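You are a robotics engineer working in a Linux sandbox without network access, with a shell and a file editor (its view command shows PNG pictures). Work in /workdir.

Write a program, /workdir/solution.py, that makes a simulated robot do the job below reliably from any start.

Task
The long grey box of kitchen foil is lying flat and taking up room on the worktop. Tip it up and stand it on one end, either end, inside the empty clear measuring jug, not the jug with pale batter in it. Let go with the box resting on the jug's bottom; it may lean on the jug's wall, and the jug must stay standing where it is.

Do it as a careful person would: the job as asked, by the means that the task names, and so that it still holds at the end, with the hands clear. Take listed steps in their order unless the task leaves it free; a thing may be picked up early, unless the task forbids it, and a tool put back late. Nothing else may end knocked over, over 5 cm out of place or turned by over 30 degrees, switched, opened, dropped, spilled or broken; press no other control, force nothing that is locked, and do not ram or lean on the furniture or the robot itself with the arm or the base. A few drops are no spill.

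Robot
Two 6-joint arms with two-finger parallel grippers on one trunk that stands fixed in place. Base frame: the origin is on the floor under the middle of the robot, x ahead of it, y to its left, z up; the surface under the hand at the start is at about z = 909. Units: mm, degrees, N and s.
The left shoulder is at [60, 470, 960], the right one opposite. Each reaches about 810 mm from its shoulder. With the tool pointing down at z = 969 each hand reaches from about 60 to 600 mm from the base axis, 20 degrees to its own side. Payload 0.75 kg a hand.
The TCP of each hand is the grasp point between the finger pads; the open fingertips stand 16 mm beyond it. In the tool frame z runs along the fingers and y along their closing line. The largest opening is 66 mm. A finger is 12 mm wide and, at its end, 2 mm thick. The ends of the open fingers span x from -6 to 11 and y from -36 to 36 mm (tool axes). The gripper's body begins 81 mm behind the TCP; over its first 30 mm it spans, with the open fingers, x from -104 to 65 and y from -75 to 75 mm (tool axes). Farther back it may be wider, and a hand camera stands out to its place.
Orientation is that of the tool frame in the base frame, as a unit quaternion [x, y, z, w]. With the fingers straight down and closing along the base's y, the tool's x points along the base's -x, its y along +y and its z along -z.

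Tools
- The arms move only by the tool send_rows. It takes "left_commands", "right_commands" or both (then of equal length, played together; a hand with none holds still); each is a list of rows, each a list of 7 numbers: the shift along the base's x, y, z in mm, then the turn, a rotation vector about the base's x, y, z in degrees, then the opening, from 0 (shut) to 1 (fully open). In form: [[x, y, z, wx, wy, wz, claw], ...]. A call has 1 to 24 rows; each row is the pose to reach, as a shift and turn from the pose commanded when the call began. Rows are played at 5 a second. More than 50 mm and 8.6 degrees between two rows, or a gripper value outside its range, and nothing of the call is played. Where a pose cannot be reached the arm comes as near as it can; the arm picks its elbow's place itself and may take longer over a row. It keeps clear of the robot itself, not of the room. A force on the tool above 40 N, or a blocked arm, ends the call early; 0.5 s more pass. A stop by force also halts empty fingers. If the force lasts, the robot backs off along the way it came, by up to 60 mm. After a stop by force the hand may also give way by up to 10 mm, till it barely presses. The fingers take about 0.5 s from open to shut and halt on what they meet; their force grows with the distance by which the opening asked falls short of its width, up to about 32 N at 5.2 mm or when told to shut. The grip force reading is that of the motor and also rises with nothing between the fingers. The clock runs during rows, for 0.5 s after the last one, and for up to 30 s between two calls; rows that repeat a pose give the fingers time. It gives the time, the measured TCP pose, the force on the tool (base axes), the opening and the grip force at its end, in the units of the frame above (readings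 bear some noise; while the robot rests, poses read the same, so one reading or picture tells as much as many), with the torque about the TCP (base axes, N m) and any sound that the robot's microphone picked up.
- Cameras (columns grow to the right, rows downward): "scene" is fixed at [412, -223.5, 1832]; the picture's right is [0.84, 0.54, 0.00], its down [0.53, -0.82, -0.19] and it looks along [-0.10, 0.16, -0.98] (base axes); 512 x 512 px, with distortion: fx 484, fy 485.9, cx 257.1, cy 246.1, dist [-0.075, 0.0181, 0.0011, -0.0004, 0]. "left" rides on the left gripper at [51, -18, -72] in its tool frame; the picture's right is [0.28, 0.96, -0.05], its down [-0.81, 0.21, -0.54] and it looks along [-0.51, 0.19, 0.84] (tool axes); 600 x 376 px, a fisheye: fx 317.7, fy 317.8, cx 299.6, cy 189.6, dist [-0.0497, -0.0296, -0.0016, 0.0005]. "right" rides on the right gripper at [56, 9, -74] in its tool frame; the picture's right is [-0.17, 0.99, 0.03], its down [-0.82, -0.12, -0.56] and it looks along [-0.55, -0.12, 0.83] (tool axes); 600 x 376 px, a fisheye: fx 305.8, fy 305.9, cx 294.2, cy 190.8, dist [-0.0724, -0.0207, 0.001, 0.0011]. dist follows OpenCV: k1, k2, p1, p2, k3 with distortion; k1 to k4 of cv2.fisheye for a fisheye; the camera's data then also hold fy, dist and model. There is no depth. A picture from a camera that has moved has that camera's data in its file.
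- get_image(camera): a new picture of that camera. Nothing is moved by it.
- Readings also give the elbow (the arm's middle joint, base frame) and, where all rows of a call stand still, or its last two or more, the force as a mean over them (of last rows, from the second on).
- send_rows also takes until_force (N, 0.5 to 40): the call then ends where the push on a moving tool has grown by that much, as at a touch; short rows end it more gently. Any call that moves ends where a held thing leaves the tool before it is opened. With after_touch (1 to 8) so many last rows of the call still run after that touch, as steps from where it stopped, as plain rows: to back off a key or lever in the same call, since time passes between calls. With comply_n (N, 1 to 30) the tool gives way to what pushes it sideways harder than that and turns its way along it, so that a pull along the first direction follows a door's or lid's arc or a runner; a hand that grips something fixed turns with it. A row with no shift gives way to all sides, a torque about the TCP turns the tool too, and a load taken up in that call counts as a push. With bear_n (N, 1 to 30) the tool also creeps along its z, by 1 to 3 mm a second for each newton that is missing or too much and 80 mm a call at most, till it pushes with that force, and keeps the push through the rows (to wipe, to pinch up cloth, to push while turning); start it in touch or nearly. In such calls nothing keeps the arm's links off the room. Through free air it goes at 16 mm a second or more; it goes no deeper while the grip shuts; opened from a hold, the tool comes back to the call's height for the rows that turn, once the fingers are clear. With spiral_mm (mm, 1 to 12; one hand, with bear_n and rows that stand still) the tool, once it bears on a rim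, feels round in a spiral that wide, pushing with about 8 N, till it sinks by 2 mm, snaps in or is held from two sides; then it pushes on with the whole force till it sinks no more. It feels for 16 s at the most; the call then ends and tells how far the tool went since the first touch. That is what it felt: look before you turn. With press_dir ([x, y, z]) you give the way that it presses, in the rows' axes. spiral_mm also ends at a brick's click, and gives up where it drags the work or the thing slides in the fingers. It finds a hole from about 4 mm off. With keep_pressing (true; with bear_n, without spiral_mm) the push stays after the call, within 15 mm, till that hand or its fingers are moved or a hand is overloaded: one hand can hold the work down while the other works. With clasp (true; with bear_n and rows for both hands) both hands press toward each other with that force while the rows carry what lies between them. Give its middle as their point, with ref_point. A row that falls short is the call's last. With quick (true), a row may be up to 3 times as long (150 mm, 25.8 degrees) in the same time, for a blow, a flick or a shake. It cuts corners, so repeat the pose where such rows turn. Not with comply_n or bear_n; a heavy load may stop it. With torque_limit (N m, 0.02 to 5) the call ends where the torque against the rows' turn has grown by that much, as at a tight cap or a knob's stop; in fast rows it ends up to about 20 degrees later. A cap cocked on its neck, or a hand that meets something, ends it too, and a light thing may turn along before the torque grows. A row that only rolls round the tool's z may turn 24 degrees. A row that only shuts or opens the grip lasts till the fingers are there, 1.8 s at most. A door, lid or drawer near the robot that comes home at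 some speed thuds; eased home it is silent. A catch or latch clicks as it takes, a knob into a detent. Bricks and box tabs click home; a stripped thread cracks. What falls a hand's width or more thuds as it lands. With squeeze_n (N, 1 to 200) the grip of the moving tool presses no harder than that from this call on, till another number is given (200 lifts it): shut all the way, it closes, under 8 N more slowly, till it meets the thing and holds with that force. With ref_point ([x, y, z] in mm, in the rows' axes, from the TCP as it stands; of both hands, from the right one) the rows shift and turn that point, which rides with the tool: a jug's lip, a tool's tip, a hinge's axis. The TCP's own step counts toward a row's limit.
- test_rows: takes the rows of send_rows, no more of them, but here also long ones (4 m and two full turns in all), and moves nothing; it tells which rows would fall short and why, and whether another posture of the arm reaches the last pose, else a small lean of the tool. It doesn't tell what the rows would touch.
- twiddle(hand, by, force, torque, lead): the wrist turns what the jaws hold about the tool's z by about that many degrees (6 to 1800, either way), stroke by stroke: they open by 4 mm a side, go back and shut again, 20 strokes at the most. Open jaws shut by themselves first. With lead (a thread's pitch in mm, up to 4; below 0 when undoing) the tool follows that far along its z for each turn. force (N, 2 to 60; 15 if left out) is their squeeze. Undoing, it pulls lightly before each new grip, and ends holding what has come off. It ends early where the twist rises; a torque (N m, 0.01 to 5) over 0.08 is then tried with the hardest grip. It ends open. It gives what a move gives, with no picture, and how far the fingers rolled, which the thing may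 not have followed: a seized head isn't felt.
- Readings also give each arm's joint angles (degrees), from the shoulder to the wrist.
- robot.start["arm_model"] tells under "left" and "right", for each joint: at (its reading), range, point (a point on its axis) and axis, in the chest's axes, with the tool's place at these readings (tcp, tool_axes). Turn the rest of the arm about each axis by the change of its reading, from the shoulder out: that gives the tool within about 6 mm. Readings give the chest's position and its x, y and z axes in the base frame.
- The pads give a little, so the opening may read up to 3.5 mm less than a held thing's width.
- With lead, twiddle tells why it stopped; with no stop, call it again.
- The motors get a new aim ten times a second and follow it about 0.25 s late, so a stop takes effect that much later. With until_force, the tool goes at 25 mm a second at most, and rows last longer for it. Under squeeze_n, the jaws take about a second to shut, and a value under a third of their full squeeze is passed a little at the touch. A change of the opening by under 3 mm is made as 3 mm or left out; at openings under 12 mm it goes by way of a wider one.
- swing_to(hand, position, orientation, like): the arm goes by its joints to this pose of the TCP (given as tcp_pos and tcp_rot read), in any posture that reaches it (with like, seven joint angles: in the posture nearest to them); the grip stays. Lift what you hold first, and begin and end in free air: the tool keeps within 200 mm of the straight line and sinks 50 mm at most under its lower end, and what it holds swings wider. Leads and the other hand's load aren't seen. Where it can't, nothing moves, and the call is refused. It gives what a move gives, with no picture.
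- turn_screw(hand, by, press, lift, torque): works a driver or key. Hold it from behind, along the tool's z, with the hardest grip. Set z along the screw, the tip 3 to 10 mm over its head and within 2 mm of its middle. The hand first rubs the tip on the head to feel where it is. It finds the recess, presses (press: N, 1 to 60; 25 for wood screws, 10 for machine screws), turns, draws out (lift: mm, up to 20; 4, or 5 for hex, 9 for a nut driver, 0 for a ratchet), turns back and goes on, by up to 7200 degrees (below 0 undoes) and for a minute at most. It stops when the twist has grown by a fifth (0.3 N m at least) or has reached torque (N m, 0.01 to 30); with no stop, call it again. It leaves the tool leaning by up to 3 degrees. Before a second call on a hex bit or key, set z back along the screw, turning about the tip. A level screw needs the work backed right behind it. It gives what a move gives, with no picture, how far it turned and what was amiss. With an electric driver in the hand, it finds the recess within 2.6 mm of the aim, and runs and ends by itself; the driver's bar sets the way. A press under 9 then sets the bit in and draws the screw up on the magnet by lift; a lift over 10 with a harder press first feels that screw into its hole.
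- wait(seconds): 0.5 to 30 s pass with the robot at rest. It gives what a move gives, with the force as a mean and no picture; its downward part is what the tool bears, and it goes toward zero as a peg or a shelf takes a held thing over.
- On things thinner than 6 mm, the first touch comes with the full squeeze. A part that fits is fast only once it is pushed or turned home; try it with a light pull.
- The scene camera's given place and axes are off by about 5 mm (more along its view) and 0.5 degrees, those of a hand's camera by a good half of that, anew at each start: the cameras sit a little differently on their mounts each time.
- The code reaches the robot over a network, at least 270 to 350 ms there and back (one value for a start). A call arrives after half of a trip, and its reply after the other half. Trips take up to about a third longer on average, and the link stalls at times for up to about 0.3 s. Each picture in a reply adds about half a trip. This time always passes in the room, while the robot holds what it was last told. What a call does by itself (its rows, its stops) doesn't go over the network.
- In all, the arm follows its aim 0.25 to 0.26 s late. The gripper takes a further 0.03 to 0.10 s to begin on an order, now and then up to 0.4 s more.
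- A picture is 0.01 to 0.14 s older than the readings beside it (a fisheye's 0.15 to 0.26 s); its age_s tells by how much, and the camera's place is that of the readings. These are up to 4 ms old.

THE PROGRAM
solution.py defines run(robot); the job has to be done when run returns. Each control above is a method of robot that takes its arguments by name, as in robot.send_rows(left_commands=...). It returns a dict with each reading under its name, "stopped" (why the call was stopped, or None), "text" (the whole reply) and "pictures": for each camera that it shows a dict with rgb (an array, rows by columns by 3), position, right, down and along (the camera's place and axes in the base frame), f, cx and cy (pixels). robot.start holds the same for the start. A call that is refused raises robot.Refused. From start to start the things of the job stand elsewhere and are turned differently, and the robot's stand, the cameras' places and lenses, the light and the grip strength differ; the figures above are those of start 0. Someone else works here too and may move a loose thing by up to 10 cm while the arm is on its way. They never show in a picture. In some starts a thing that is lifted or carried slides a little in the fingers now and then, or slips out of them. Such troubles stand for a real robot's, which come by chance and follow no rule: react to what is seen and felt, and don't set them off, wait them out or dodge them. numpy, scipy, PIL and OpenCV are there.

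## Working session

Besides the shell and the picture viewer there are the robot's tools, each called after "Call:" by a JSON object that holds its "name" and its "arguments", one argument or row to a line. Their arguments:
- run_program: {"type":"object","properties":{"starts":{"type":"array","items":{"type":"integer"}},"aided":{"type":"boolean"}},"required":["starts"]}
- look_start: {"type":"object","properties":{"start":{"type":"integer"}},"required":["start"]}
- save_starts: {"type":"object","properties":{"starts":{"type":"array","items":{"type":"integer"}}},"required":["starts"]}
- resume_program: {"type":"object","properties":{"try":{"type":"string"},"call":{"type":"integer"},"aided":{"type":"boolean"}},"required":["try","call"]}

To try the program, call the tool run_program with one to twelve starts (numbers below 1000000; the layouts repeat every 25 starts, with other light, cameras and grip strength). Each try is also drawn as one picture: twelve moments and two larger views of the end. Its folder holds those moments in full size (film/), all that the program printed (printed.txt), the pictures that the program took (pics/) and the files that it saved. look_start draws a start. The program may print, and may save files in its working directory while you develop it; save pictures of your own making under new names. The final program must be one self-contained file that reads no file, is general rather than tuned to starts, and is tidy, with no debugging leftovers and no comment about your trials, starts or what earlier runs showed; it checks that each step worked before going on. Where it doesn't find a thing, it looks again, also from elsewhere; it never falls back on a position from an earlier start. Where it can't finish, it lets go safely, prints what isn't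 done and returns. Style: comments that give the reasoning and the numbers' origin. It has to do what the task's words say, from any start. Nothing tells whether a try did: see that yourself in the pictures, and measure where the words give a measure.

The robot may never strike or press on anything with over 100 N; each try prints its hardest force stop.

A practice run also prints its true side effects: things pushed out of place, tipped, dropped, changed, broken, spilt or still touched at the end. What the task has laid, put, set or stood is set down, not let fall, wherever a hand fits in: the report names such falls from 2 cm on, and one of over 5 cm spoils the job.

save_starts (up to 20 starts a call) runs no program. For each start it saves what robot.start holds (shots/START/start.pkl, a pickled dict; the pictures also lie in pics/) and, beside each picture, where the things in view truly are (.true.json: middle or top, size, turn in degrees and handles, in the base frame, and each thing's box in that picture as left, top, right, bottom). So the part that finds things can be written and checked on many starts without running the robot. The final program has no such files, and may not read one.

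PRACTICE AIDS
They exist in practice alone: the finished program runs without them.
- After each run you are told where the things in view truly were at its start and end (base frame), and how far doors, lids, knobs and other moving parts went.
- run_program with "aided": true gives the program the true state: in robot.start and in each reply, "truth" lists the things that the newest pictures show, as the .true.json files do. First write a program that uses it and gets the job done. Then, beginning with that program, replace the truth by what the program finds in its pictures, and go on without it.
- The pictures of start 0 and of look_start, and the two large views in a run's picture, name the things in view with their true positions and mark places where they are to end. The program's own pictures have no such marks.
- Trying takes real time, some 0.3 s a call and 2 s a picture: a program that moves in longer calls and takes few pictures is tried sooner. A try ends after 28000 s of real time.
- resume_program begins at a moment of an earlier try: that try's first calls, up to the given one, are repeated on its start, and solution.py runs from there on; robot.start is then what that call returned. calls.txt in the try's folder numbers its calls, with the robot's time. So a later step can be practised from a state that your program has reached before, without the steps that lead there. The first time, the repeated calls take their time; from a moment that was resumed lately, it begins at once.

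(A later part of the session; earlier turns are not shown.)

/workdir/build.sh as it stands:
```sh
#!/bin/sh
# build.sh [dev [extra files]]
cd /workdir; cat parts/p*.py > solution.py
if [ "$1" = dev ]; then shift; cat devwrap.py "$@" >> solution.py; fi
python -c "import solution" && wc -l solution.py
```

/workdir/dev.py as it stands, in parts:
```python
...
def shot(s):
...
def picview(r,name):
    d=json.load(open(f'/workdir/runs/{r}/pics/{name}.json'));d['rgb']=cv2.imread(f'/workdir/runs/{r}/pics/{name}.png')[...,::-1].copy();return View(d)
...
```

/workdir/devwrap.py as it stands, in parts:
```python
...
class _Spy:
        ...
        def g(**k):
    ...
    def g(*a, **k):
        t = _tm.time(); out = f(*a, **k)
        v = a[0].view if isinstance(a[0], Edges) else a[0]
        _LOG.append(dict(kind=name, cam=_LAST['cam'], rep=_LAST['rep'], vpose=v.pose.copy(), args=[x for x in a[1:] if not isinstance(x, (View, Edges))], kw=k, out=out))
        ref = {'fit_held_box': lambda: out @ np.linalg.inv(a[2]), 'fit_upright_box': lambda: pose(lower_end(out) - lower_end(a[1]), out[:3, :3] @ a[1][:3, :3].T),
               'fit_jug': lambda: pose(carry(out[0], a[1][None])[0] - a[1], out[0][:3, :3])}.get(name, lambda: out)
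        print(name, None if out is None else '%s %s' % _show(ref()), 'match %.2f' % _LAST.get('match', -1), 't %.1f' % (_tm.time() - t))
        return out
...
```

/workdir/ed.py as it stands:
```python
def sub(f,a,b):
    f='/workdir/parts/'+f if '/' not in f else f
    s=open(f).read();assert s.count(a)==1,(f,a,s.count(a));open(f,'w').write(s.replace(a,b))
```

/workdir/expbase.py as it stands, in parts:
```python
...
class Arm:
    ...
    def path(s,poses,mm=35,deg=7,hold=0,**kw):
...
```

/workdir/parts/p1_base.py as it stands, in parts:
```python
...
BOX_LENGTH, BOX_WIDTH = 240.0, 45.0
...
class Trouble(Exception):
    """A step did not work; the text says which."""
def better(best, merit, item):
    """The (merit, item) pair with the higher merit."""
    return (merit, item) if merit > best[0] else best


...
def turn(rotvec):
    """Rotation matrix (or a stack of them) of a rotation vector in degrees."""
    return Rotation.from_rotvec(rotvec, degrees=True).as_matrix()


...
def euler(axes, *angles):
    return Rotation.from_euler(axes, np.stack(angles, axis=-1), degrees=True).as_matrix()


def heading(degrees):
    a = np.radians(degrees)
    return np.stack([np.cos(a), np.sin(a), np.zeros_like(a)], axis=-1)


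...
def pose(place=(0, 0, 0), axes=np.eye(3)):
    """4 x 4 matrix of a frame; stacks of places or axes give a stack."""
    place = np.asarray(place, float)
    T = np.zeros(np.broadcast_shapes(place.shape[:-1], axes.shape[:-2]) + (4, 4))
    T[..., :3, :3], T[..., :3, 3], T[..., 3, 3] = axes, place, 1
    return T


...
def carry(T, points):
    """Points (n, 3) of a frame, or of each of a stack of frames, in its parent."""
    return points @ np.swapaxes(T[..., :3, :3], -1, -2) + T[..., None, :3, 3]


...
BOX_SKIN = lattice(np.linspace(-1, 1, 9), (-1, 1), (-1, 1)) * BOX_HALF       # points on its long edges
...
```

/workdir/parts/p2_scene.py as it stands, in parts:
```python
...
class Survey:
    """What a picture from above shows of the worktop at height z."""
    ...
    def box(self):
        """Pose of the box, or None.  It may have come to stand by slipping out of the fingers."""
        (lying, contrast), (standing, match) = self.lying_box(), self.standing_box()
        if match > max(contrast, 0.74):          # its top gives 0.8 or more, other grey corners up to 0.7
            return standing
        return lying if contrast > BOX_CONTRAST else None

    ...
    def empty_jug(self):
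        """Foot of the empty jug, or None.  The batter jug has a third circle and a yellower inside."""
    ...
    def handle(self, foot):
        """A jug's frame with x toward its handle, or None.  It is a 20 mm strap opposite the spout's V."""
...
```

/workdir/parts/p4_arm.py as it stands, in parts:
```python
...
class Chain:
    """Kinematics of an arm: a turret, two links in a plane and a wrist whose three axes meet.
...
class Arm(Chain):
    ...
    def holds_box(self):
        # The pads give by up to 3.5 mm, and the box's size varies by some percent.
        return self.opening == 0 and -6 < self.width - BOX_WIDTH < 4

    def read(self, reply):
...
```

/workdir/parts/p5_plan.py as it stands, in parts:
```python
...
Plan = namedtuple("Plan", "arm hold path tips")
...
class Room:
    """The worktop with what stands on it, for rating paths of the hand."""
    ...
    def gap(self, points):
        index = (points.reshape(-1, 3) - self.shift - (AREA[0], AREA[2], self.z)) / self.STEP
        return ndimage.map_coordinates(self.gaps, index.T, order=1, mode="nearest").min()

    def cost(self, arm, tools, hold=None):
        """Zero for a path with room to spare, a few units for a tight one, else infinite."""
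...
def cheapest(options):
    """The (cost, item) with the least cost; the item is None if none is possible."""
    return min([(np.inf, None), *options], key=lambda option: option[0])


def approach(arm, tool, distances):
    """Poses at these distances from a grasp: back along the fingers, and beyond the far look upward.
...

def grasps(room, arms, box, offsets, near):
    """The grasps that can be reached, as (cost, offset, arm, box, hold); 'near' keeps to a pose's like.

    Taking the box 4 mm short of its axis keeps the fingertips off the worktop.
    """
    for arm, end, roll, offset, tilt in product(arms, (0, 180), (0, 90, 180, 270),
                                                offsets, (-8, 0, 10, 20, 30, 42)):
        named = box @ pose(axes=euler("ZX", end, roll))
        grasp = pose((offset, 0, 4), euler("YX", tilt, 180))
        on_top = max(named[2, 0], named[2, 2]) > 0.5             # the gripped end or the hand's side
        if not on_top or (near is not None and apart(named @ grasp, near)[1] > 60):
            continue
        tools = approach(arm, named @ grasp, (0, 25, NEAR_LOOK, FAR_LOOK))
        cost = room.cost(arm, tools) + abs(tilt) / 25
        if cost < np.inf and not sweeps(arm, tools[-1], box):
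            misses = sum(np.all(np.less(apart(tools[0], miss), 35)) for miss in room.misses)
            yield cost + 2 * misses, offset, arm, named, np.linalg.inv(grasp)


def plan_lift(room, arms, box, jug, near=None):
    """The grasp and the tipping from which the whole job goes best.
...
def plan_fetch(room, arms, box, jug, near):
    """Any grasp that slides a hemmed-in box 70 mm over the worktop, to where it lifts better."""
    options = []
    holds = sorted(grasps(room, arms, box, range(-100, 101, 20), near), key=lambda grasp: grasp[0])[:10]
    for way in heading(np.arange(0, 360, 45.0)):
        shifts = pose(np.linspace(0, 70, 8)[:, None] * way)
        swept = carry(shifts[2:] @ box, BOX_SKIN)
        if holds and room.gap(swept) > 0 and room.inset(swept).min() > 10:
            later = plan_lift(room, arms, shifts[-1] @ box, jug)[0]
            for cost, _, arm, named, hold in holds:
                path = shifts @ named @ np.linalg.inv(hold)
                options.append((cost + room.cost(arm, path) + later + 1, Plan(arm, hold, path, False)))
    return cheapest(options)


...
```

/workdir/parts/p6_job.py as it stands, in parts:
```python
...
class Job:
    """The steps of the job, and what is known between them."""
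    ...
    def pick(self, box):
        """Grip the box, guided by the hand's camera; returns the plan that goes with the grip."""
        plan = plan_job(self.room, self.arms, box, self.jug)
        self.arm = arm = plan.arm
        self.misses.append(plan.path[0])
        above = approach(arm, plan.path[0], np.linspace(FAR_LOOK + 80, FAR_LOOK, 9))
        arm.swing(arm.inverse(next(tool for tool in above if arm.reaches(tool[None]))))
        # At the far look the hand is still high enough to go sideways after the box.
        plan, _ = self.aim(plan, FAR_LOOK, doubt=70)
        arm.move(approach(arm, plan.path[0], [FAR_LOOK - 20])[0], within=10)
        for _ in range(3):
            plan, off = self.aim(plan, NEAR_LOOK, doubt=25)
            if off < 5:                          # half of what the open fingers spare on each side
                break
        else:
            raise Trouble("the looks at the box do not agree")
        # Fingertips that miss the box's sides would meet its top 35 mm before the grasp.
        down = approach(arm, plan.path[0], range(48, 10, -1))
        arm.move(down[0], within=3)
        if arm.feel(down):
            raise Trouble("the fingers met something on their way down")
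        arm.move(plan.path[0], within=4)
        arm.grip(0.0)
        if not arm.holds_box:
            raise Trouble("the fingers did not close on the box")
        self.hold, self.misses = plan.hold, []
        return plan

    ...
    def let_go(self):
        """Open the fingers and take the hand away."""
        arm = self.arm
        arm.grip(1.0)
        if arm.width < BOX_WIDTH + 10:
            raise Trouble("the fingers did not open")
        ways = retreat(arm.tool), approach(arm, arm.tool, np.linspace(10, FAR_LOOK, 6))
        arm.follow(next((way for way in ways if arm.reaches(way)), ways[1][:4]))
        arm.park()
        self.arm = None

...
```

View /workdir/pics/a.png

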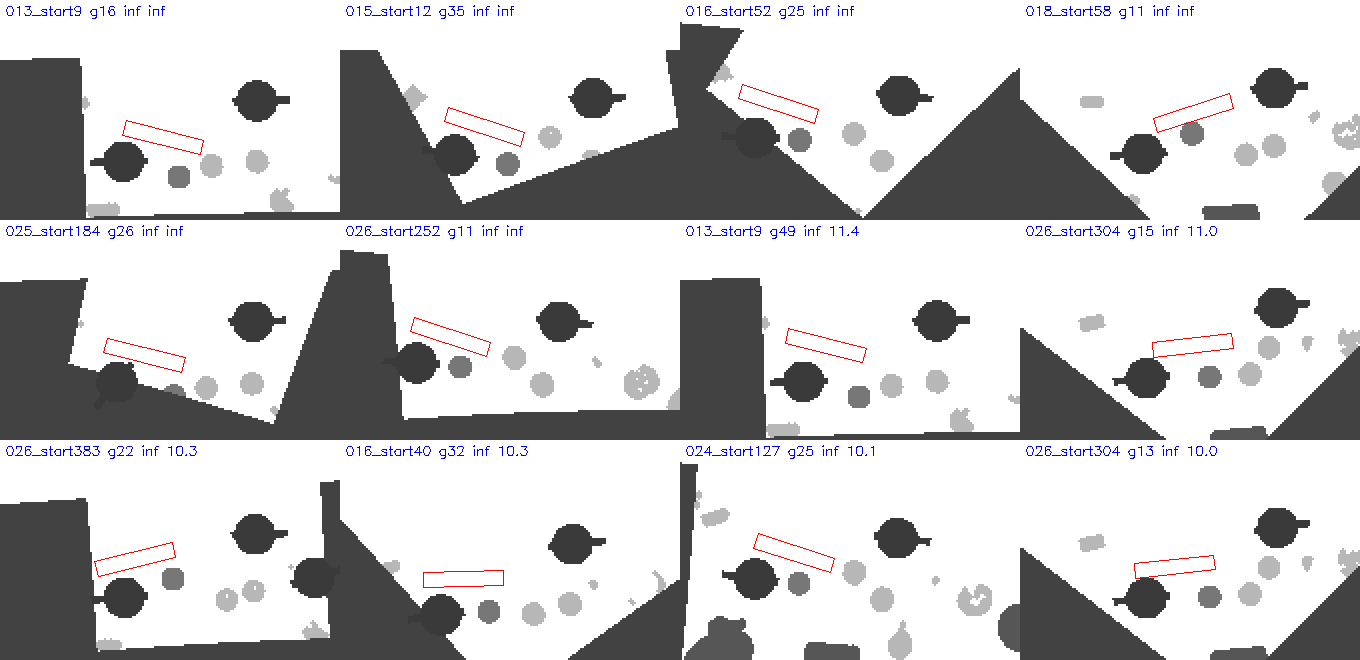

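```bash
cd /workdir && python - <<'E'
from ed import sub
f='parts/p5_plan.py'
sub(f,'''def grasps(room, arms, box, offsets, near):
    """The grasps that can be reached, as (cost, offset, arm, box, hold); 'near' keeps to a pose's like.

    Taking the box 4 mm short of its axis keeps the fingertips off the worktop.
    """
    for arm, end, roll, offset, tilt in product(arms, (0, 180), (0, 90, 180, 270),
                                                offsets, (-8, 0, 10, 20, 30, 42)):
        named = box @ pose(axes=euler("ZX", end, roll))
        grasp = pose((offset, 0, 4), euler("YX", tilt, 180))
''','''def grasps(room, arms, box, offsets, near, cants=(0,)):
    """The grasps that can be reached, as (cost, offset, arm, box, hold); 'near' keeps to a pose's like.

    The hand tilts along the box and cants across it.  Taking the box 4 mm short of its axis
    keeps the fingertips off the worktop; a cant lowers one of them by 0.6 mm a degree.
    """
    for arm, end, roll, offset, tilt, cant in product(arms, (0, 180), (0, 90, 180, 270),
                                                      offsets, (-8, 0, 10, 20, 30, 42), cants):
        named = box @ pose(axes=euler("ZX", end, roll))
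        grasp = pose(axes=turn((cant, 0, 0))) @ pose((offset, 0, 4 + 0.6 * abs(cant)), euler("YX", tilt, 180))
''')
sub(f,"cost = room.cost(arm, tools) + abs(tilt) / 25","cost = room.cost(arm, tools) + abs(tilt) / 25 + abs(cant) / 10")
sub(f,'''    holds = sorted(grasps(room, arms, box, range(-100, 101, 20), near), key=lambda grasp: grasp[0])[:10]
''','''    holds = grasps(room, arms, box, range(-100, 101, 20), near, cants=(-15, 0, 15))
    holds = sorted(holds, key=lambda grasp: grasp[0])[:10]
''')
E
time python t45.py 5; python - <<'E'
from dev import *
v=picview('026_start465','015_scene');S=Survey(v,910.);b=S.box();j=S.empty_jug()
d,T=shot(15);arms=[Chain(d,k) for k in ('right','left')];room=Room(S,j,b,9)
print(plan_lift(room,arms,b,j)[0]);c,p=plan_fetch(room,arms,b,j,None);print(c,p.path[0],p.path[-1],np.linalg.inv(p.hold))
E
```

```text
132 none 0 fetch 132 costs [2.4 3.5 3.9 4.3 4.6 6.9] time max 2.4
inf
4.07944590814339 [[  -0.     1.     0.3  587.3]
 [   1.     0.     0.  -238.1]
 [   0.     0.3   -1.   945.1]
 [   0.     0.     0.     1. ]] [[  -0.     1.     0.3  517.3]
 [   1.     0.     0.  -238.1]
 [   0.     0.3   -1.   945.1]
 [   0.     0.     0.     1. ]] [[  1.    0.    0.  -20. ]
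 [ -0.   -1.   -0.3   3.4]
 [ -0.    0.3  -1.   12.6]
 [  0.    0.    0.    1. ]]
real	1m31.459s
user	2m57.475s
sys	0m0.727s
```

View /workdir/pics/a.png

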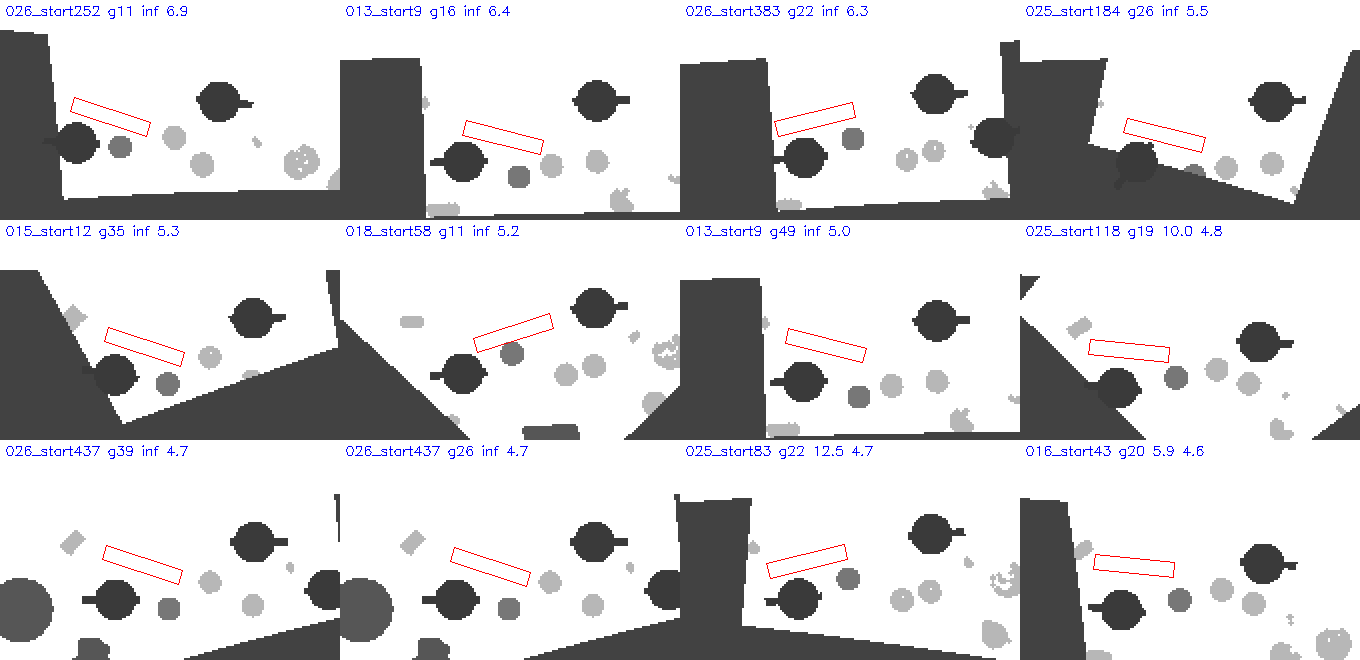

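```bash
cd /workdir
cat > x_cant.py <<'E'


# dev: first push the box into the worst corner with a canted grip
_X={'on':True}
_pg0=_pg
def _push(room, arms, box, jug, near=None):
    if not _X['on']: return _pg0(room, arms, box, jug, near=near)
    holds = sorted(grasps(room, arms, box, range(-100, 101, 20), near, cants=(-15, 15)), key=lambda g: g[0])[:40]
    def best(v):
        shifts = pose(np.linspace(0, 1, 10)[:, None] * v)
        return cheapest([(c + room.cost(arm, np.concatenate([shifts @ named @ np.linalg.inv(hold), approach(arm, shifts[-1] @ named @ np.linalg.inv(hold), (25, 55, 110))])), Plan(arm, hold, shifts @ named @ np.linalg.inv(hold), False)) for c, _, arm, named, hold in holds])
    if 'to' not in _X:
        o=[]
        for a in range(-60,61,15):
            for r in (70,90,110,130,150):
                v=heading(float(a))*r
                if room.gap(carry(pose(v)@box,BOX_SKIN))>12 and best(v)[0]<6: o.append((min(plan_lift(room,arms,pose(v)@box,jug)[0],50)+r/100,a,r))
        o=max(o);print('PUSH',o);_X['to']=heading(float(o[1]))*o[2]+box[:3,3]
    p=best((_X['to']+room.shift-box[:3,3])*(1,1,0))[1]
    if p is None: _X['on']=False; raise Trouble('no push')
    return p
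_pg=_push
_lg=Job.let_go
def _l(s):
    if s.arm.holds_box: _X['on']=False
    _lg(s)
Job.let_go=_l
E
./build.sh dev x_cant.py; cat summ.py
```

```text
1490 solution.py
import sys,glob,re
for r in sys.argv[1:]:
  for d in sorted(glob.glob(f'runs/{r}*'),key=lambda d:(d[:8],int(d.split('start')[1]))):
    t=open(d+'/printed.txt').read();o=[]
    for l in t.splitlines():
        if l.startswith('fit_'): o.append(l.split('_')[1][0]+('!' if ' None' in l else '')+re.search(r'match (\S+)',l)[1][-2:])
        elif l.startswith('FEEL'): o.append('{'+l[5]+' '+' '.join(l.split()[2:])+'}')
        elif l.startswith('Done'): o.append('DONE')
        elif l.startswith('PLAN') and not (o and o[-1][0]=='l'): o.append('['+(l[l.index('end'):].replace('costs ','').replace('facing ','f').replace('lean ','l') if 'end' in l else 'none')+']')
        elif l.strip() and not l.startswith((' ','PLAN','real')): o.append('<'+l[:150]+'>')
    s=' '.join(o);s=re.sub(r'(j\d\d ){4,}','j* ',s);s=re.sub(r'<ODD[^>]*> ','',s);s=s.replace('Setback: ','').replace('; the commanded pose is now the measured one','').replace('a move of the ','');s=re.sub(r'(<[^>]*> )\1+',r'\1x* ',s);print(d[5:],s)
```

Call:
{"name": "run_program", "arguments": {
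  "starts": [465,252,9,383,184,12],
  "aided": true
}}

```text
start 465: the program ran to its end; ended at 202 s after 120 calls; force stops 0; side effects: none; picture: runs/027_start465/film.png
truly, at the start (base frame, mm): kitchen foil box middle [509.0, -239.0, 933.0], turned 91.0 degrees; measuring jug top [488.0, 68.0, 914.0], turned 96.0 degrees; measuring jug middle [486.0, 83.0, 983.0], turned 96.0 degrees; dessert spoon middle [658.0, 147.0, 916.0], turned 97.0 degrees; tumbler middle [689.0, -184.0, 960.0], turned 84.0 degrees; orange half middle [669.0, 71.0, 928.0], turned 101.0 degrees; stock cubes box middle [560.0, -483.0, 935.0], turned 96.0 degrees; rice bowl middle [615.0, 284.0, 936.0], turned 127.0 degrees; batter jug middle [704.0, -341.0, 983.0], turned -84.0 degrees
truly, at the end (base frame, mm): kitchen foil box middle [488.0, 71.0, 1034.0], turned -9.0 degrees; measuring jug top [488.0, 68.0, 914.0], turned 96.0 degrees; stock cubes box middle [560.0, -483.0, 935.0], turned 96.0 degrees; empty drink can middle [351.0, -882.0, 969.0], turned 136.0 degrees; empty drink can middle [261.0, -892.0, 969.0], turned 96.0 degrees; cereal bowl middle [654.0, 479.0, 942.0], turned 96.0 degrees; rice bowl middle [615.0, 284.0, 936.0], turned 127.0 degrees
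truly, parts that move: waffle iron switch slides from 0 (shut) to 2 (open) mm: -0 at the start, -0 to -0 on the way, -0 at the end; waffle iron lid turns from 0 (shut) to 102 (open) degrees: -0 at the start, -0 to -0 on the way, -0 at the end; bowl cupboard left door turns from 0 (shut) to 100 (open) degrees: 0 at the start, 0 to 0 on the way, 0 at the end; preparation unit top drawer slides from 0 (shut) to 420 (open) mm: 0 at the start, 0 to 0 on the way, 0 at the end

start 252: the program ran to its end; ended at 197 s after 114 calls; force stops 0; side effects: none; picture: runs/027_start252/film.png
truly, at the start (base frame, mm): kitchen foil box middle [426.0, -270.0, 936.0], turned 71.0 degrees; measuring jug top [474.0, 26.0, 918.0], turned 84.0 degrees; measuring jug middle [475.0, 41.0, 986.0], turned 84.0 degrees; orange half middle [587.0, -108.0, 931.0], turned 47.0 degrees; stock cubes box middle [406.0, -511.0, 939.0], turned 108.0 degrees; tumbler middle [609.0, -274.0, 962.0], turned 35.0 degrees; dessert spoon middle [650.0, 127.0, 920.0], turned 72.0 degrees; batter jug middle [594.0, -420.0, 986.0], turned -96.0 degrees; orange half middle [670.0, -23.0, 931.0], turned 114.0 degrees
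truly, at the end (base frame, mm): kitchen foil box middle [472.0, 28.0, 1038.0], turned -60.0 degrees; measuring jug top [474.0, 26.0, 918.0], turned 84.0 degrees; stock cubes box middle [406.0, -511.0, 939.0], turned 108.0 degrees; batter jug middle [594.0, -420.0, 986.0], turned -96.0 degrees; empty drink can middle [131.0, -871.0, 969.0], turned 124.0 degrees; side plate middle [594.0, -692.0, 925.0], turned 84.0 degrees; empty drink can middle [42.0, -861.0, 969.0], turned 84.0 degrees; strawberry middle [528.0, -885.0, 935.0], turned 55.0 degrees; rice bowl middle [646.0, 253.0, 939.0], turned 100.0 degrees
truly, parts that move: waffle iron switch slides from 0 (shut) to 2 (open) mm: -0 at the start, -0 to -0 on the way, -0 at the end; bowl cupboard left door turns from 0 (shut) to 100 (open) degrees: 0 at the start, 0 to 0 on the way, 0 at the end; waffle iron lid turns from 0 (shut) to 102 (open) degrees: -0 at the start, -0 to -0 on the way, -0 at the end; citrus press lever turns from 0 (shut) to 75 (open) degrees: 74.9 at the start, 74.9 to 74.9 on the way, 74.9 at the end; coffee mill crank turns from 0 (shut) to 360 (open) degrees: -0 at the start, -0 to -0 on the way, -0 at the end; preparation unit top drawer slides from 0 (shut) to 420 (open) mm: 0 at the start, 0 to 0 on the way, 0 at the end

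start 9: the program ran to its end; ended at 167 s after 97 calls; force stops 0; side effects: none; picture: runs/027_start9/film.png
truly, at the start (base frame, mm): kitchen foil box middle [493.0, -155.0, 931.0], turned 74.0 degrees; measuring jug top [481.0, 133.0, 912.0], turned 92.0 degrees; measuring jug middle [480.0, 148.0, 981.0], turned 92.0 degrees; stock cubes box middle [491.0, -407.0, 933.0], turned 103.0 degrees; batter jug middle [667.0, -290.0, 981.0], turned -88.0 degrees; tumbler middle [711.0, -106.0, 961.0], turned 52.0 degrees; orange half middle [684.0, -6.0, 926.0], turned 78.0 degrees
truly, at the end (base frame, mm): kitchen foil box middle [482.0, 135.0, 1032.0], turned -56.0 degrees; measuring jug top [481.0, 133.0, 912.0], turned 92.0 degrees; empty drink can middle [275.0, -805.0, 962.0], turned 132.0 degrees; empty drink can middle [185.0, -809.0, 962.0], turned 92.0 degrees; stock cubes box middle [491.0, -407.0, 933.0], turned 103.0 degrees; measuring jug middle [480.0, 148.0, 981.0], turned 92.0 degrees; cereal bowl middle [676.0, 530.0, 940.0], turned 92.0 degrees; rice bowl middle [672.0, 370.0, 933.0], turned 127.0 degrees; dessert spoon middle [649.0, 259.0, 914.0], turned 69.0 degrees
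truly, parts that move: waffle iron switch slides from 0 (shut) to 2 (open) mm: -0 at the start, -0 to -0 on the way, -0 at the end; waffle iron lid turns from 0 (shut) to 102 (open) degrees: -0 at the start, -0 to -0 on the way, -0 at the end; preparation unit top drawer slides from 0 (shut) to 420 (open) mm: 0 at the start, 0 to 0 on the way, 0 at the end

start 383: the program ran to its end; ended at 145 s after 85 calls; force stops 0; side effects: none; picture: runs/027_start383/film.png
truly, at the start (base frame, mm): kitchen foil box middle [483.0, -174.0, 926.0], turned 106.0 degrees; measuring jug top [453.0, 131.0, 907.0], turned 94.0 degrees; measuring jug middle [452.0, 146.0, 976.0], turned 94.0 degrees; dessert spoon middle [592.0, 231.0, 909.0], turned 69.0 degrees; tumbler middle [588.0, -122.0, 952.0], turned 130.0 degrees; orange half middle [632.0, 131.0, 921.0], turned 63.0 degrees; stock cubes box middle [492.0, -422.0, 928.0], turned 94.0 degrees; rice bowl middle [583.0, 348.0, 929.0], turned 122.0 degrees; orange half middle [659.0, 46.0, 921.0], turned 66.0 degrees
truly, at the end (base frame, mm): kitchen foil box middle [454.0, 132.0, 1027.0], turned 168.0 degrees; measuring jug top [453.0, 131.0, 907.0], turned 94.0 degrees; empty drink can middle [275.0, -812.0, 965.0], turned 134.0 degrees; empty drink can middle [185.0, -818.0, 965.0], turned 94.0 degrees; stock cubes box middle [492.0, -422.0, 928.0], turned 94.0 degrees; rice bowl middle [583.0, 348.0, 929.0], turned 122.0 degrees; cereal bowl middle [637.0, 534.0, 935.0], turned 94.0 degrees; measuring jug middle [452.0, 146.0, 976.0], turned 94.0 degrees; dessert spoon middle [592.0, 231.0, 909.0], turned 69.0 degrees
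truly, parts that move: waffle iron switch slides from 0 (shut) to 2 (open) mm: -0 at the start, -0 to -0 on the way, -0 at the end; waffle iron lid turns from 0 (shut) to 102 (open) degrees: -0 at the start, -0 to -0 on the way, -0 at the end; bowl cupboard left door turns from 0 (shut) to 100 (open) degrees: 0 at the start, 0 to 0 on the way, 0 at the end; preparation unit top drawer slides from 0 (shut) to 420 (open) mm: 0 at the start, 0 to 0 on the way, 0 at the end

start 184: the program ran to its end; ended at 150 s after 85 calls; force stops 0; side effects: none; picture: runs/027_start184/film.png
truly, at the start (base frame, mm): kitchen foil box middle [493.0, -155.0, 931.0], turned 74.0 degrees; measuring jug top [481.0, 133.0, 912.0], turned 92.0 degrees; measuring jug middle [480.0, 148.0, 981.0], turned 92.0 degrees; stock cubes box middle [491.0, -407.0, 933.0], turned 103.0 degrees; batter jug middle [667.0, -290.0, 981.0], turned -88.0 degrees; dessert spoon middle [649.0, 259.0, 914.0], turned 69.0 degrees; tumbler middle [711.0, -106.0, 961.0], turned 52.0 degrees; orange half middle [670.0, 135.0, 926.0], turned 127.0 degrees
truly, at the end (base frame, mm): kitchen foil box middle [482.0, 133.0, 1032.0], turned 35.0 degrees; measuring jug top [481.0, 133.0, 912.0], turned 92.0 degrees; empty drink can middle [275.0, -805.0, 962.0], turned 132.0 degrees; empty drink can middle [185.0, -809.0, 962.0], turned 92.0 degrees; stock cubes box middle [491.0, -407.0, 933.0], turned 103.0 degrees; measuring jug middle [480.0, 148.0, 981.0], turned 92.0 degrees; cereal bowl middle [676.0, 530.0, 940.0], turned 92.0 degrees; rice bowl middle [672.0, 370.0, 933.0], turned 127.0 degrees; dessert spoon middle [649.0, 259.0, 914.0], turned 69.0 degrees
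truly, parts that move: waffle iron switch slides from 0 (shut) to 2 (open) mm: -0 at the start, -0 to -0 on the way, -0 at the end; waffle iron lid turns from 0 (shut) to 102 (open) degrees: -0 at the start, -0 to -0 on the way, -0 at the end; preparation unit top drawer slides from 0 (shut) to 420 (open) mm: 0 at the start, 0 to 0 on the way, 0 at the end

start 12: the program ran to its end; ended at 139 s after 78 calls; force stops 0; side effects: none; picture: runs/027_start12/film.png
truly, at the start (base frame, mm): kitchen foil box middle [467.0, -183.0, 937.0], turned 73.0 degrees; measuring jug top [476.0, 125.0, 918.0], turned 90.0 degrees; measuring jug middle [476.0, 139.0, 987.0], turned 90.0 degrees; stock cubes box middle [480.0, -413.0, 939.0], turned 137.0 degrees; orange half middle [593.0, -4.0, 932.0], turned 92.0 degrees; dessert spoon middle [602.0, 242.0, 920.0], turned 97.0 degrees; batter jug middle [649.0, -304.0, 987.0], turned -90.0 degrees; tumbler middle [675.0, -129.0, 964.0], turned 82.0 degrees; orange half middle [664.0, 126.0, 932.0], turned 42.0 degrees
truly, at the end (base frame, mm): kitchen foil box middle [473.0, 129.0, 1038.0], turned -14.0 degrees; measuring jug top [476.0, 125.0, 918.0], turned 90.0 degrees; empty drink can middle [242.0, -807.0, 970.0], turned 130.0 degrees; stock cubes box middle [480.0, -413.0, 939.0], turned 137.0 degrees; empty drink can middle [152.0, -807.0, 970.0], turned 90.0 degrees; rice bowl middle [605.0, 378.0, 939.0], turned 116.0 degrees; measuring jug middle [476.0, 139.0, 987.0], turned 90.0 degrees; dessert spoon middle [602.0, 242.0, 920.0], turned 97.0 degrees; cereal bowl middle [683.0, 516.0, 946.0], turned 90.0 degrees; strawberry middle [638.0, -774.0, 935.0], turned 62.0 degrees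; side plate middle [680.0, -574.0, 926.0], turned 90.0 degrees
truly, parts that move: waffle iron switch slides from 0 (shut) to 2 (open) mm: -0 at the start, -0 to -0 on the way, -0 at the end; waffle iron lid turns from 0 (shut) to 102 (open) degrees: -0 at the start, -0 to -0 on the way, -0 at the end; preparation unit top drawer slides from 0 (shut) to 420 (open) mm: 0 at the start, 0 to 0 on the way, 0 at the end
```

```bash
cd /workdir && python summ.py 027; for s in 465 252 9 383 184 12; do echo $s; grep -h "pic .* scene" runs/027_start$s/printed.txt; done
```

```text
027_start9 <PUSH (51.5, 60, 150)> [end -104 s 100 tilt 0 0.0 0.7 0.0 FETCH] l94 l!94 <the box is no longer where it was> [end -108 s 100 tilt 0 0.0 1.8 0.0 FETCH] l93 l88 {F 7 8 9 9} [end -108 s 100 tilt 20 0.0 0.0 0.0 FETCH] l86 l88 {F 8 9 9 7} [end -108 s 70 tilt 0 0.1 0.1 1.1 f35 l18] l97 l94 {F 8 12 5 8} h87 j56 h91 u55 u60 u55 {F 16 5 6 9} u51 {T 11 3 0 -0} u49 DONE
027_start12 <PUSH (51.1, 0, 110)> [end -108 s -20 tilt 0 0.0 2.0 0.0 FETCH] l96 l96 {F 9 9 9 9} [end 76 s 20 tilt -8 1.1 2.7 0.0 FETCH] l96 l83 <the box is no longer where it was> [end 76 s 70 tilt 0 0.3 0.2 0.9 f75 l12] l94 l92 {F 11 9 6 11} h96 j61 h94 u66 u63 {F 9 9 10 5 12} u64 {T 9 8 7 0 1} u53 DONE
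027_start184 <PUSH (51.5, 60, 150)> [end -104 s 100 tilt 0 0.0 0.5 0.0 FETCH] l92 l94 {F 8 8 8 9} [end -104 s 80 tilt 20 0.2 0.2 0.0 FETCH] l94 l91 {F 7 7 9 6} [end -104 s 70 tilt 0 0.2 0.1 1.0 f35 l18] l95 l96 {F 7 10 6 9} h92 j63 h94 u58 u67 {F 9 6 7 12} u53 {T 9 8 1 -0} u50 DONE
027_start252 <PUSH (51.1, 0, 110)> [end 72 s 100 tilt 0 0.1 1.7 0.0 FETCH] l95 l92 {F 7 9 9 9} [end 68 s 100 tilt 0 0.6 1.8 0.0 FETCH] l94 l94 {F 8 8 8 8} <the fingers did not close on the box> [end -108 s -80 tilt 0 0.9 1.0 0.0 FETCH] l93 l94 l94 {F 9 8 9 9} [end -108 s 70 tilt 0 0.4 0.4 0.4 f12 l12] l89 l94 l94 {F 7 9 10 8} h89 j63 h94 u59 u63 {F 9 7 8 8 9} u52 {T 7 10 3 -0 1} u52 DONE
027_start383 <PUSH (50.7, -45, 70)> [end 104 s 20 tilt 0 0.0 1.1 0.0 FETCH] l95 l96 {F 9 9 9 9} [end 104 s 40 tilt 0 2.7 2.9 0.0 FETCH] l95 l87 {F 9 6 11 8} [end 104 s 70 tilt 0 0.0 0.0 0.9 f76 l12] l93 l90 {F 8 6 9 7} h90 j63 h93 u58 u59 {F 9 8 15} u57 {T 9 8 5 0 1} u60 DONE
027_start465 <PUSH (51.5, 45, 150)> [end -88 s 100 tilt 0 0.0 3.0 0.0 FETCH] l94 l90 {F 6 10 9 9} <the fingers did not close on the box> [end 92 s -60 tilt -8 0.0 4.0 0.0 FETCH] l94 l95 {F 10 8 8 9} <the fingers did not close on the box> [end -88 s 60 tilt 0 0.0 4.7 0.0 FETCH] l95 l96 l96 {F 8 9 7 9} <the fingers did not close on the box> [end 92 s -100 tilt 10 0.0 4.4 0.0 FETCH] l95 l95 {F 9 8 9 8} <the fingers did not close on the box> <no push> [end 92 s 70 tilt 0 0.1 0.0 0.6 f72 l6] l94 l87 l88 {F 7 9 9 8} h87 j62 h92 u68 u69 {F 10 7 11 6 9} u64 {T 9 8 1 -1} u60 DONE
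465
  pic 0 scene ([509.0, -239.0, 933.0], 91.0, 0, [910.0, 955.0])
  pic 15 scene ([508.0, -239.0, 933.0], 90.0, 0, [910.0, 955.0])
  pic 30 scene ([509.0, -239.0, 933.0], 91.0, 0, [910.0, 955.0])
  pic 49 scene ([509.0, -238.0, 933.0], 91.0, 0, [910.0, 955.0])
  pic 63 scene ([511.0, -238.0, 933.0], 91.0, 0, [910.0, 955.0])
  pic 64 scene ([511.0, -238.0, 933.0], 91.0, 0, [910.0, 955.0])
  pic 84 scene ([506.0, -187.0, 1061.0], 48.0, 86, [939.0, 1183.0])
  pic 110 scene ([488.0, 71.0, 1034.0], -9.0, 90, [914.0, 1154.0])
252
  pic 0 scene ([426.0, -270.0, 936.0], 71.0, 0, [914.0, 959.0])
  pic 19 scene ([534.0, -272.0, 936.0], 70.0, 0, [914.0, 959.0])
  pic 36 scene ([534.0, -272.0, 936.0], 71.0, 0, [914.0, 959.0])
  pic 58 scene ([476.0, -273.0, 936.0], 72.0, 0, [914.0, 959.0])
  pic 79 scene ([488.0, -198.0, 1067.0], -162.0, 87, [945.0, 1188.0])
  pic 106 scene ([472.0, 28.0, 1038.0], -60.0, 90, [918.0, 1158.0])
9
  pic 0 scene ([493.0, -155.0, 931.0], 74.0, 0, [908.0, 953.0])
  pic 9 scene ([416.0, -116.0, 931.0], 72.0, 0, [908.0, 953.0])
  pic 26 scene ([561.0, -28.0, 931.0], 72.0, 0, [908.0, 953.0])
  pic 43 scene ([511.0, -76.0, 931.0], 72.0, 0, [908.0, 953.0])
  pic 61 scene ([496.0, -132.0, 1056.0], -141.0, 89, [935.0, 1177.0])
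  pic 89 scene ([482.0, 135.0, 1032.0], -56.0, 90, [912.0, 1152.0])
383
  pic 0 scene ([483.0, -174.0, 926.0], 106.0, 0, [903.0, 948.0])
  pic 17 scene ([534.0, -220.0, 926.0], 105.0, 0, [903.0, 948.0])
  pic 34 scene ([467.0, -223.0, 926.0], 103.0, 0, [903.0, 948.0])
  pic 52 scene ([458.0, -173.0, 1062.0], 0.0, 90, [941.0, 1183.0])
  pic 77 scene ([454.0, 132.0, 1027.0], 168.0, 90, [907.0, 1147.0])
184
  pic 0 scene ([493.0, -155.0, 931.0], 74.0, 0, [908.0, 953.0])
  pic 17 scene ([570.0, -28.0, 931.0], 75.0, 0, [908.0, 953.0])
  pic 34 scene ([522.0, -78.0, 931.0], 75.0, 0, [908.0, 953.0])
  pic 52 scene ([503.0, -140.0, 1062.0], -169.0, 86, [940.0, 1183.0])
  pic 77 scene ([482.0, 133.0, 1032.0], 35.0, 90, [912.0, 1152.0])
12
  pic 0 scene ([467.0, -183.0, 937.0], 73.0, 0, [914.0, 959.0])
  pic 17 scene ([579.0, -184.0, 937.0], 75.0, 0, [914.0, 959.0])
  pic 26 scene ([505.0, -224.0, 937.0], 75.0, 0, [914.0, 959.0])
  pic 44 scene ([529.0, -172.0, 1089.0], -167.0, 91, [968.0, 1211.0])
  pic 71 scene ([473.0, 129.0, 1038.0], -14.0, 90, [918.0, 1158.0])
```

View /workdir/runs/027_start465/film.png

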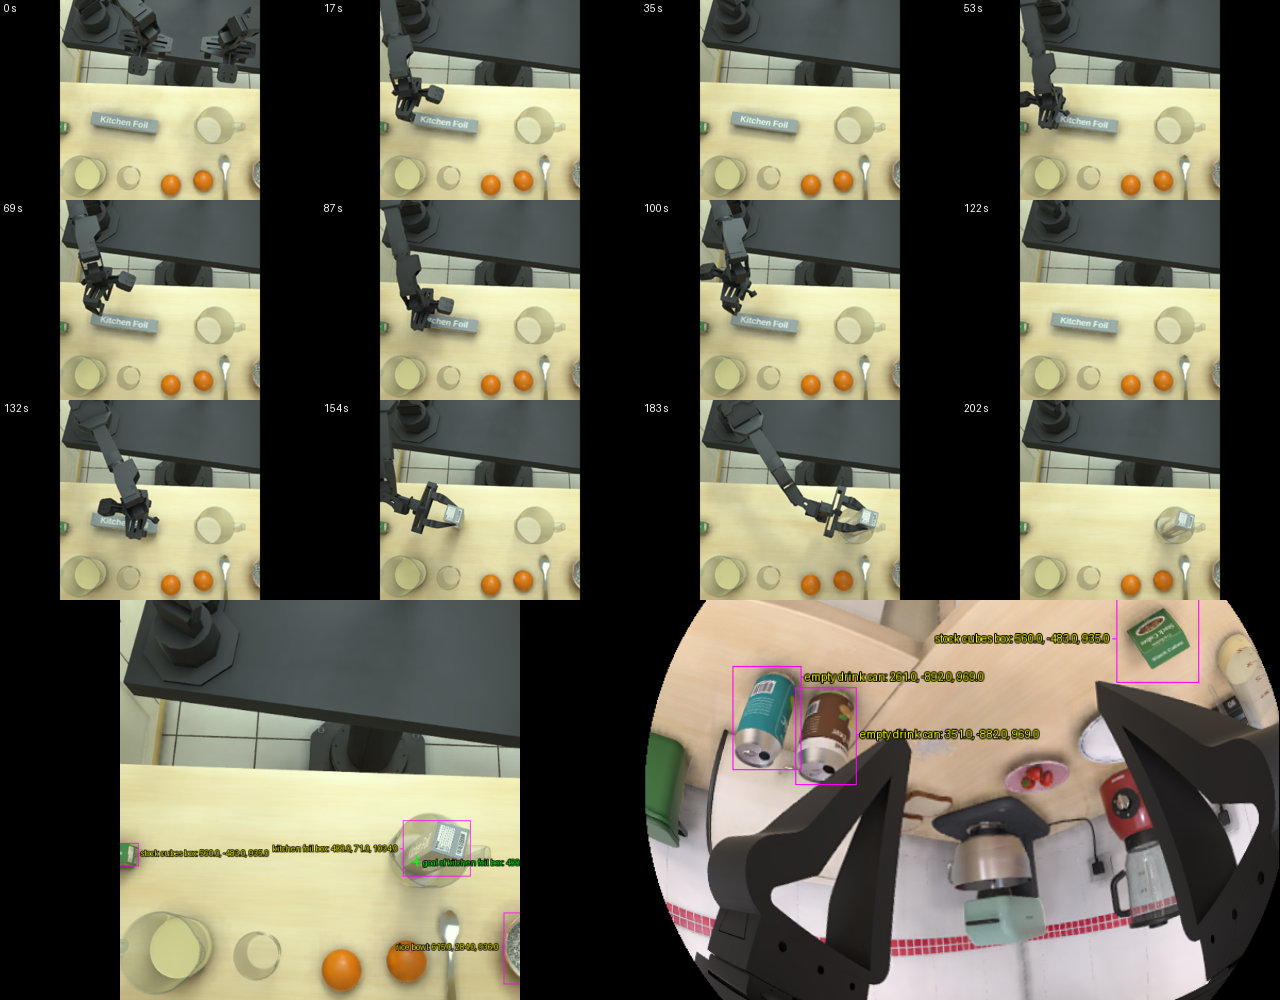

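```bash
cd /workdir && for s in 465 252 9 383 184 12; do echo $s $(grep -h -o " w [0-9.]*" runs/027_start$s/printed.txt | awk '{w=$2>64?"open":$2; if(w!=l)printf "%s ",w; l=w}'); done; grep -n -B12 -A2 "no longer" runs/027_start12/printed.txt | cut -c1-200
```

```text
465 open 49.6 open 49.6 open 49.3 open 49.6 open 44.0 open 44.0 open
252 open 45.9 45.1 open 52.1 open 45.6 45.4 open 44.2 44.0 open 44.0 open
9 open 48.4 47.5 open 43.9 open 43.9 open 43.9 44.1 43.9 open
383 open 45.8 45.6 open 45.4 45.2 open 44.0 43.8 open 43.8 44.0 43.8 open
184 open 45.8 45.4 open 44.1 open 43.9 open 43.9 open
12 open 47.5 45.7 open 44.1 open 44.1 open
42-  swing_to r n0 t44.6 [543.7, -171.4, 1121.3] [ 33.9  23.   52.2  -6.5  72.7 137.5] F [-14.9, -10.9, -8.1] w 65.7  
43-  send_rows r n4 t46.3 [545.5, -168.3, 1048.2] [ 34.   25.7  60.2  -6.5  67.9 138.3] F [-0.4, -1.1, 3.2] w 65.7  
44-    err [ 0.5  1.7 -2.5] way [ 1.   1.   1.  -0.9 -1.   1. ] q-sent [-0.   0.3  0.4  0.3 -0.3 -0.3]
45-  pic 19 right ([579.0, -184.0, 937.0], 75.0, 0, [914.0, 959.0])
46-fit_lying_box [ 575.2 -186.2  939. ] [-0. -0. 73.] match 0.96 t 0.4
47-PLAN right [ 575.2 -186.2  939. ] jug [472.  126.  916.5] t 0.5 end 72 s 20 tilt -8 costs 1.3 1.8 0.0 FETCH
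48-  send_rows r n2 t49.3 [552.6, -173.2, 1039.2] [ 33.5  28.5  56.7  -7.3  71.1 140.9] F [-19.0, -13.6, -8.2] w 65.7  
49-    err [ 0.1 -1.7  1.2] way [-1.  1. -1. -1.  1.  1.] q-sent [ 0.2  0.3  1.1  0.1 -0.3 -0.3]
50-  send_rows r n3 t50.8 [560.7, -169.3, 1004.1] [ 33.2  33.1  54.9  -6.9  71.5 140.7] F [-20.0, -11.8, -5.6] w 65.7  
51-    err [-1.6 -0.4 -0.8] way [-1.  1. -1.  1.  1. -1.] q-sent [ 0.3  0.   1.6 -0.4 -0.4  0.5]
52-  pic 23 right ([505.0, -224.0, 937.0], 75.0, 0, [914.0, 959.0])
53-fit_lying_box [ 499.7 -221.1  936.6] [-0.  -0.  73.1] match 0.83 t 0.5
54:Setback: the box is no longer where it was
55-  send_rows r n3 t53.3 [560.8, -169.2, 1004.0] [ 33.2  33.1  54.8  -6.9  71.5 140.7] F [-19.9, -12.6, -5.8] w 65.7  
56-  send_rows r n7 t55.6 [523.3, -177.8, 1107.7] [ 35.   18.4  61.6  -8.2  69.6 142.9] F [19.2, 12.2, 7.7] w 65.7  
```

```bash
cd /workdir && python - <<'E'
from ed import sub
sub('parts/p4_arm.py','''        # The pads give by up to 3.5 mm, and the box's size varies by some percent.
        return self.opening == 0 and -6 < self.width - BOX_WIDTH < 4
''','''        # The pads give by up to 3.5 mm, the box's size varies, and canted jaws find it up to 10 mm wider.
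        return self.opening == 0 and -6 < self.width - BOX_WIDTH < 12
''')
f='parts/p6_job.py'
sub(f,'''        if not arm.holds_box:
            raise Trouble("the fingers did not close on the box")''','''        if not arm.holds_box or (plan.tips and arm.width > BOX_WIDTH + 4):       # a lift needs flat pads
            raise Trouble("the fingers did not close on the box")''')
sub(f,"if arm.width < BOX_WIDTH + 10:","if arm.width < BOX_WIDTH + 12:")
f='parts/p5_plan.py'
sub(f,'''        grasp = pose(axes=turn((cant, 0, 0))) @ pose((offset, 0, 4 + 0.6 * abs(cant)), euler("YX", tilt, 180))
''','''        grasp = pose((offset, 0, 4 + 0.6 * abs(cant)), euler("YX", tilt, 180))
        grasp = pose(axes=turn((cant, 0, 0))) @ grasp
''')
sub(f,'''    """Any grasp that slides a hemmed-in box 70 mm over the worktop, to where it lifts better."""
''','''    """Any grasp that slides a hemmed-in box 70 mm over the worktop, to where it lifts better.

    Canted away from what stands beside the box, the open fingers still spare 5 mm on each side.
    """
''')
E
./build.sh dev x_cant.py
```

```text
1494 solution.py
```

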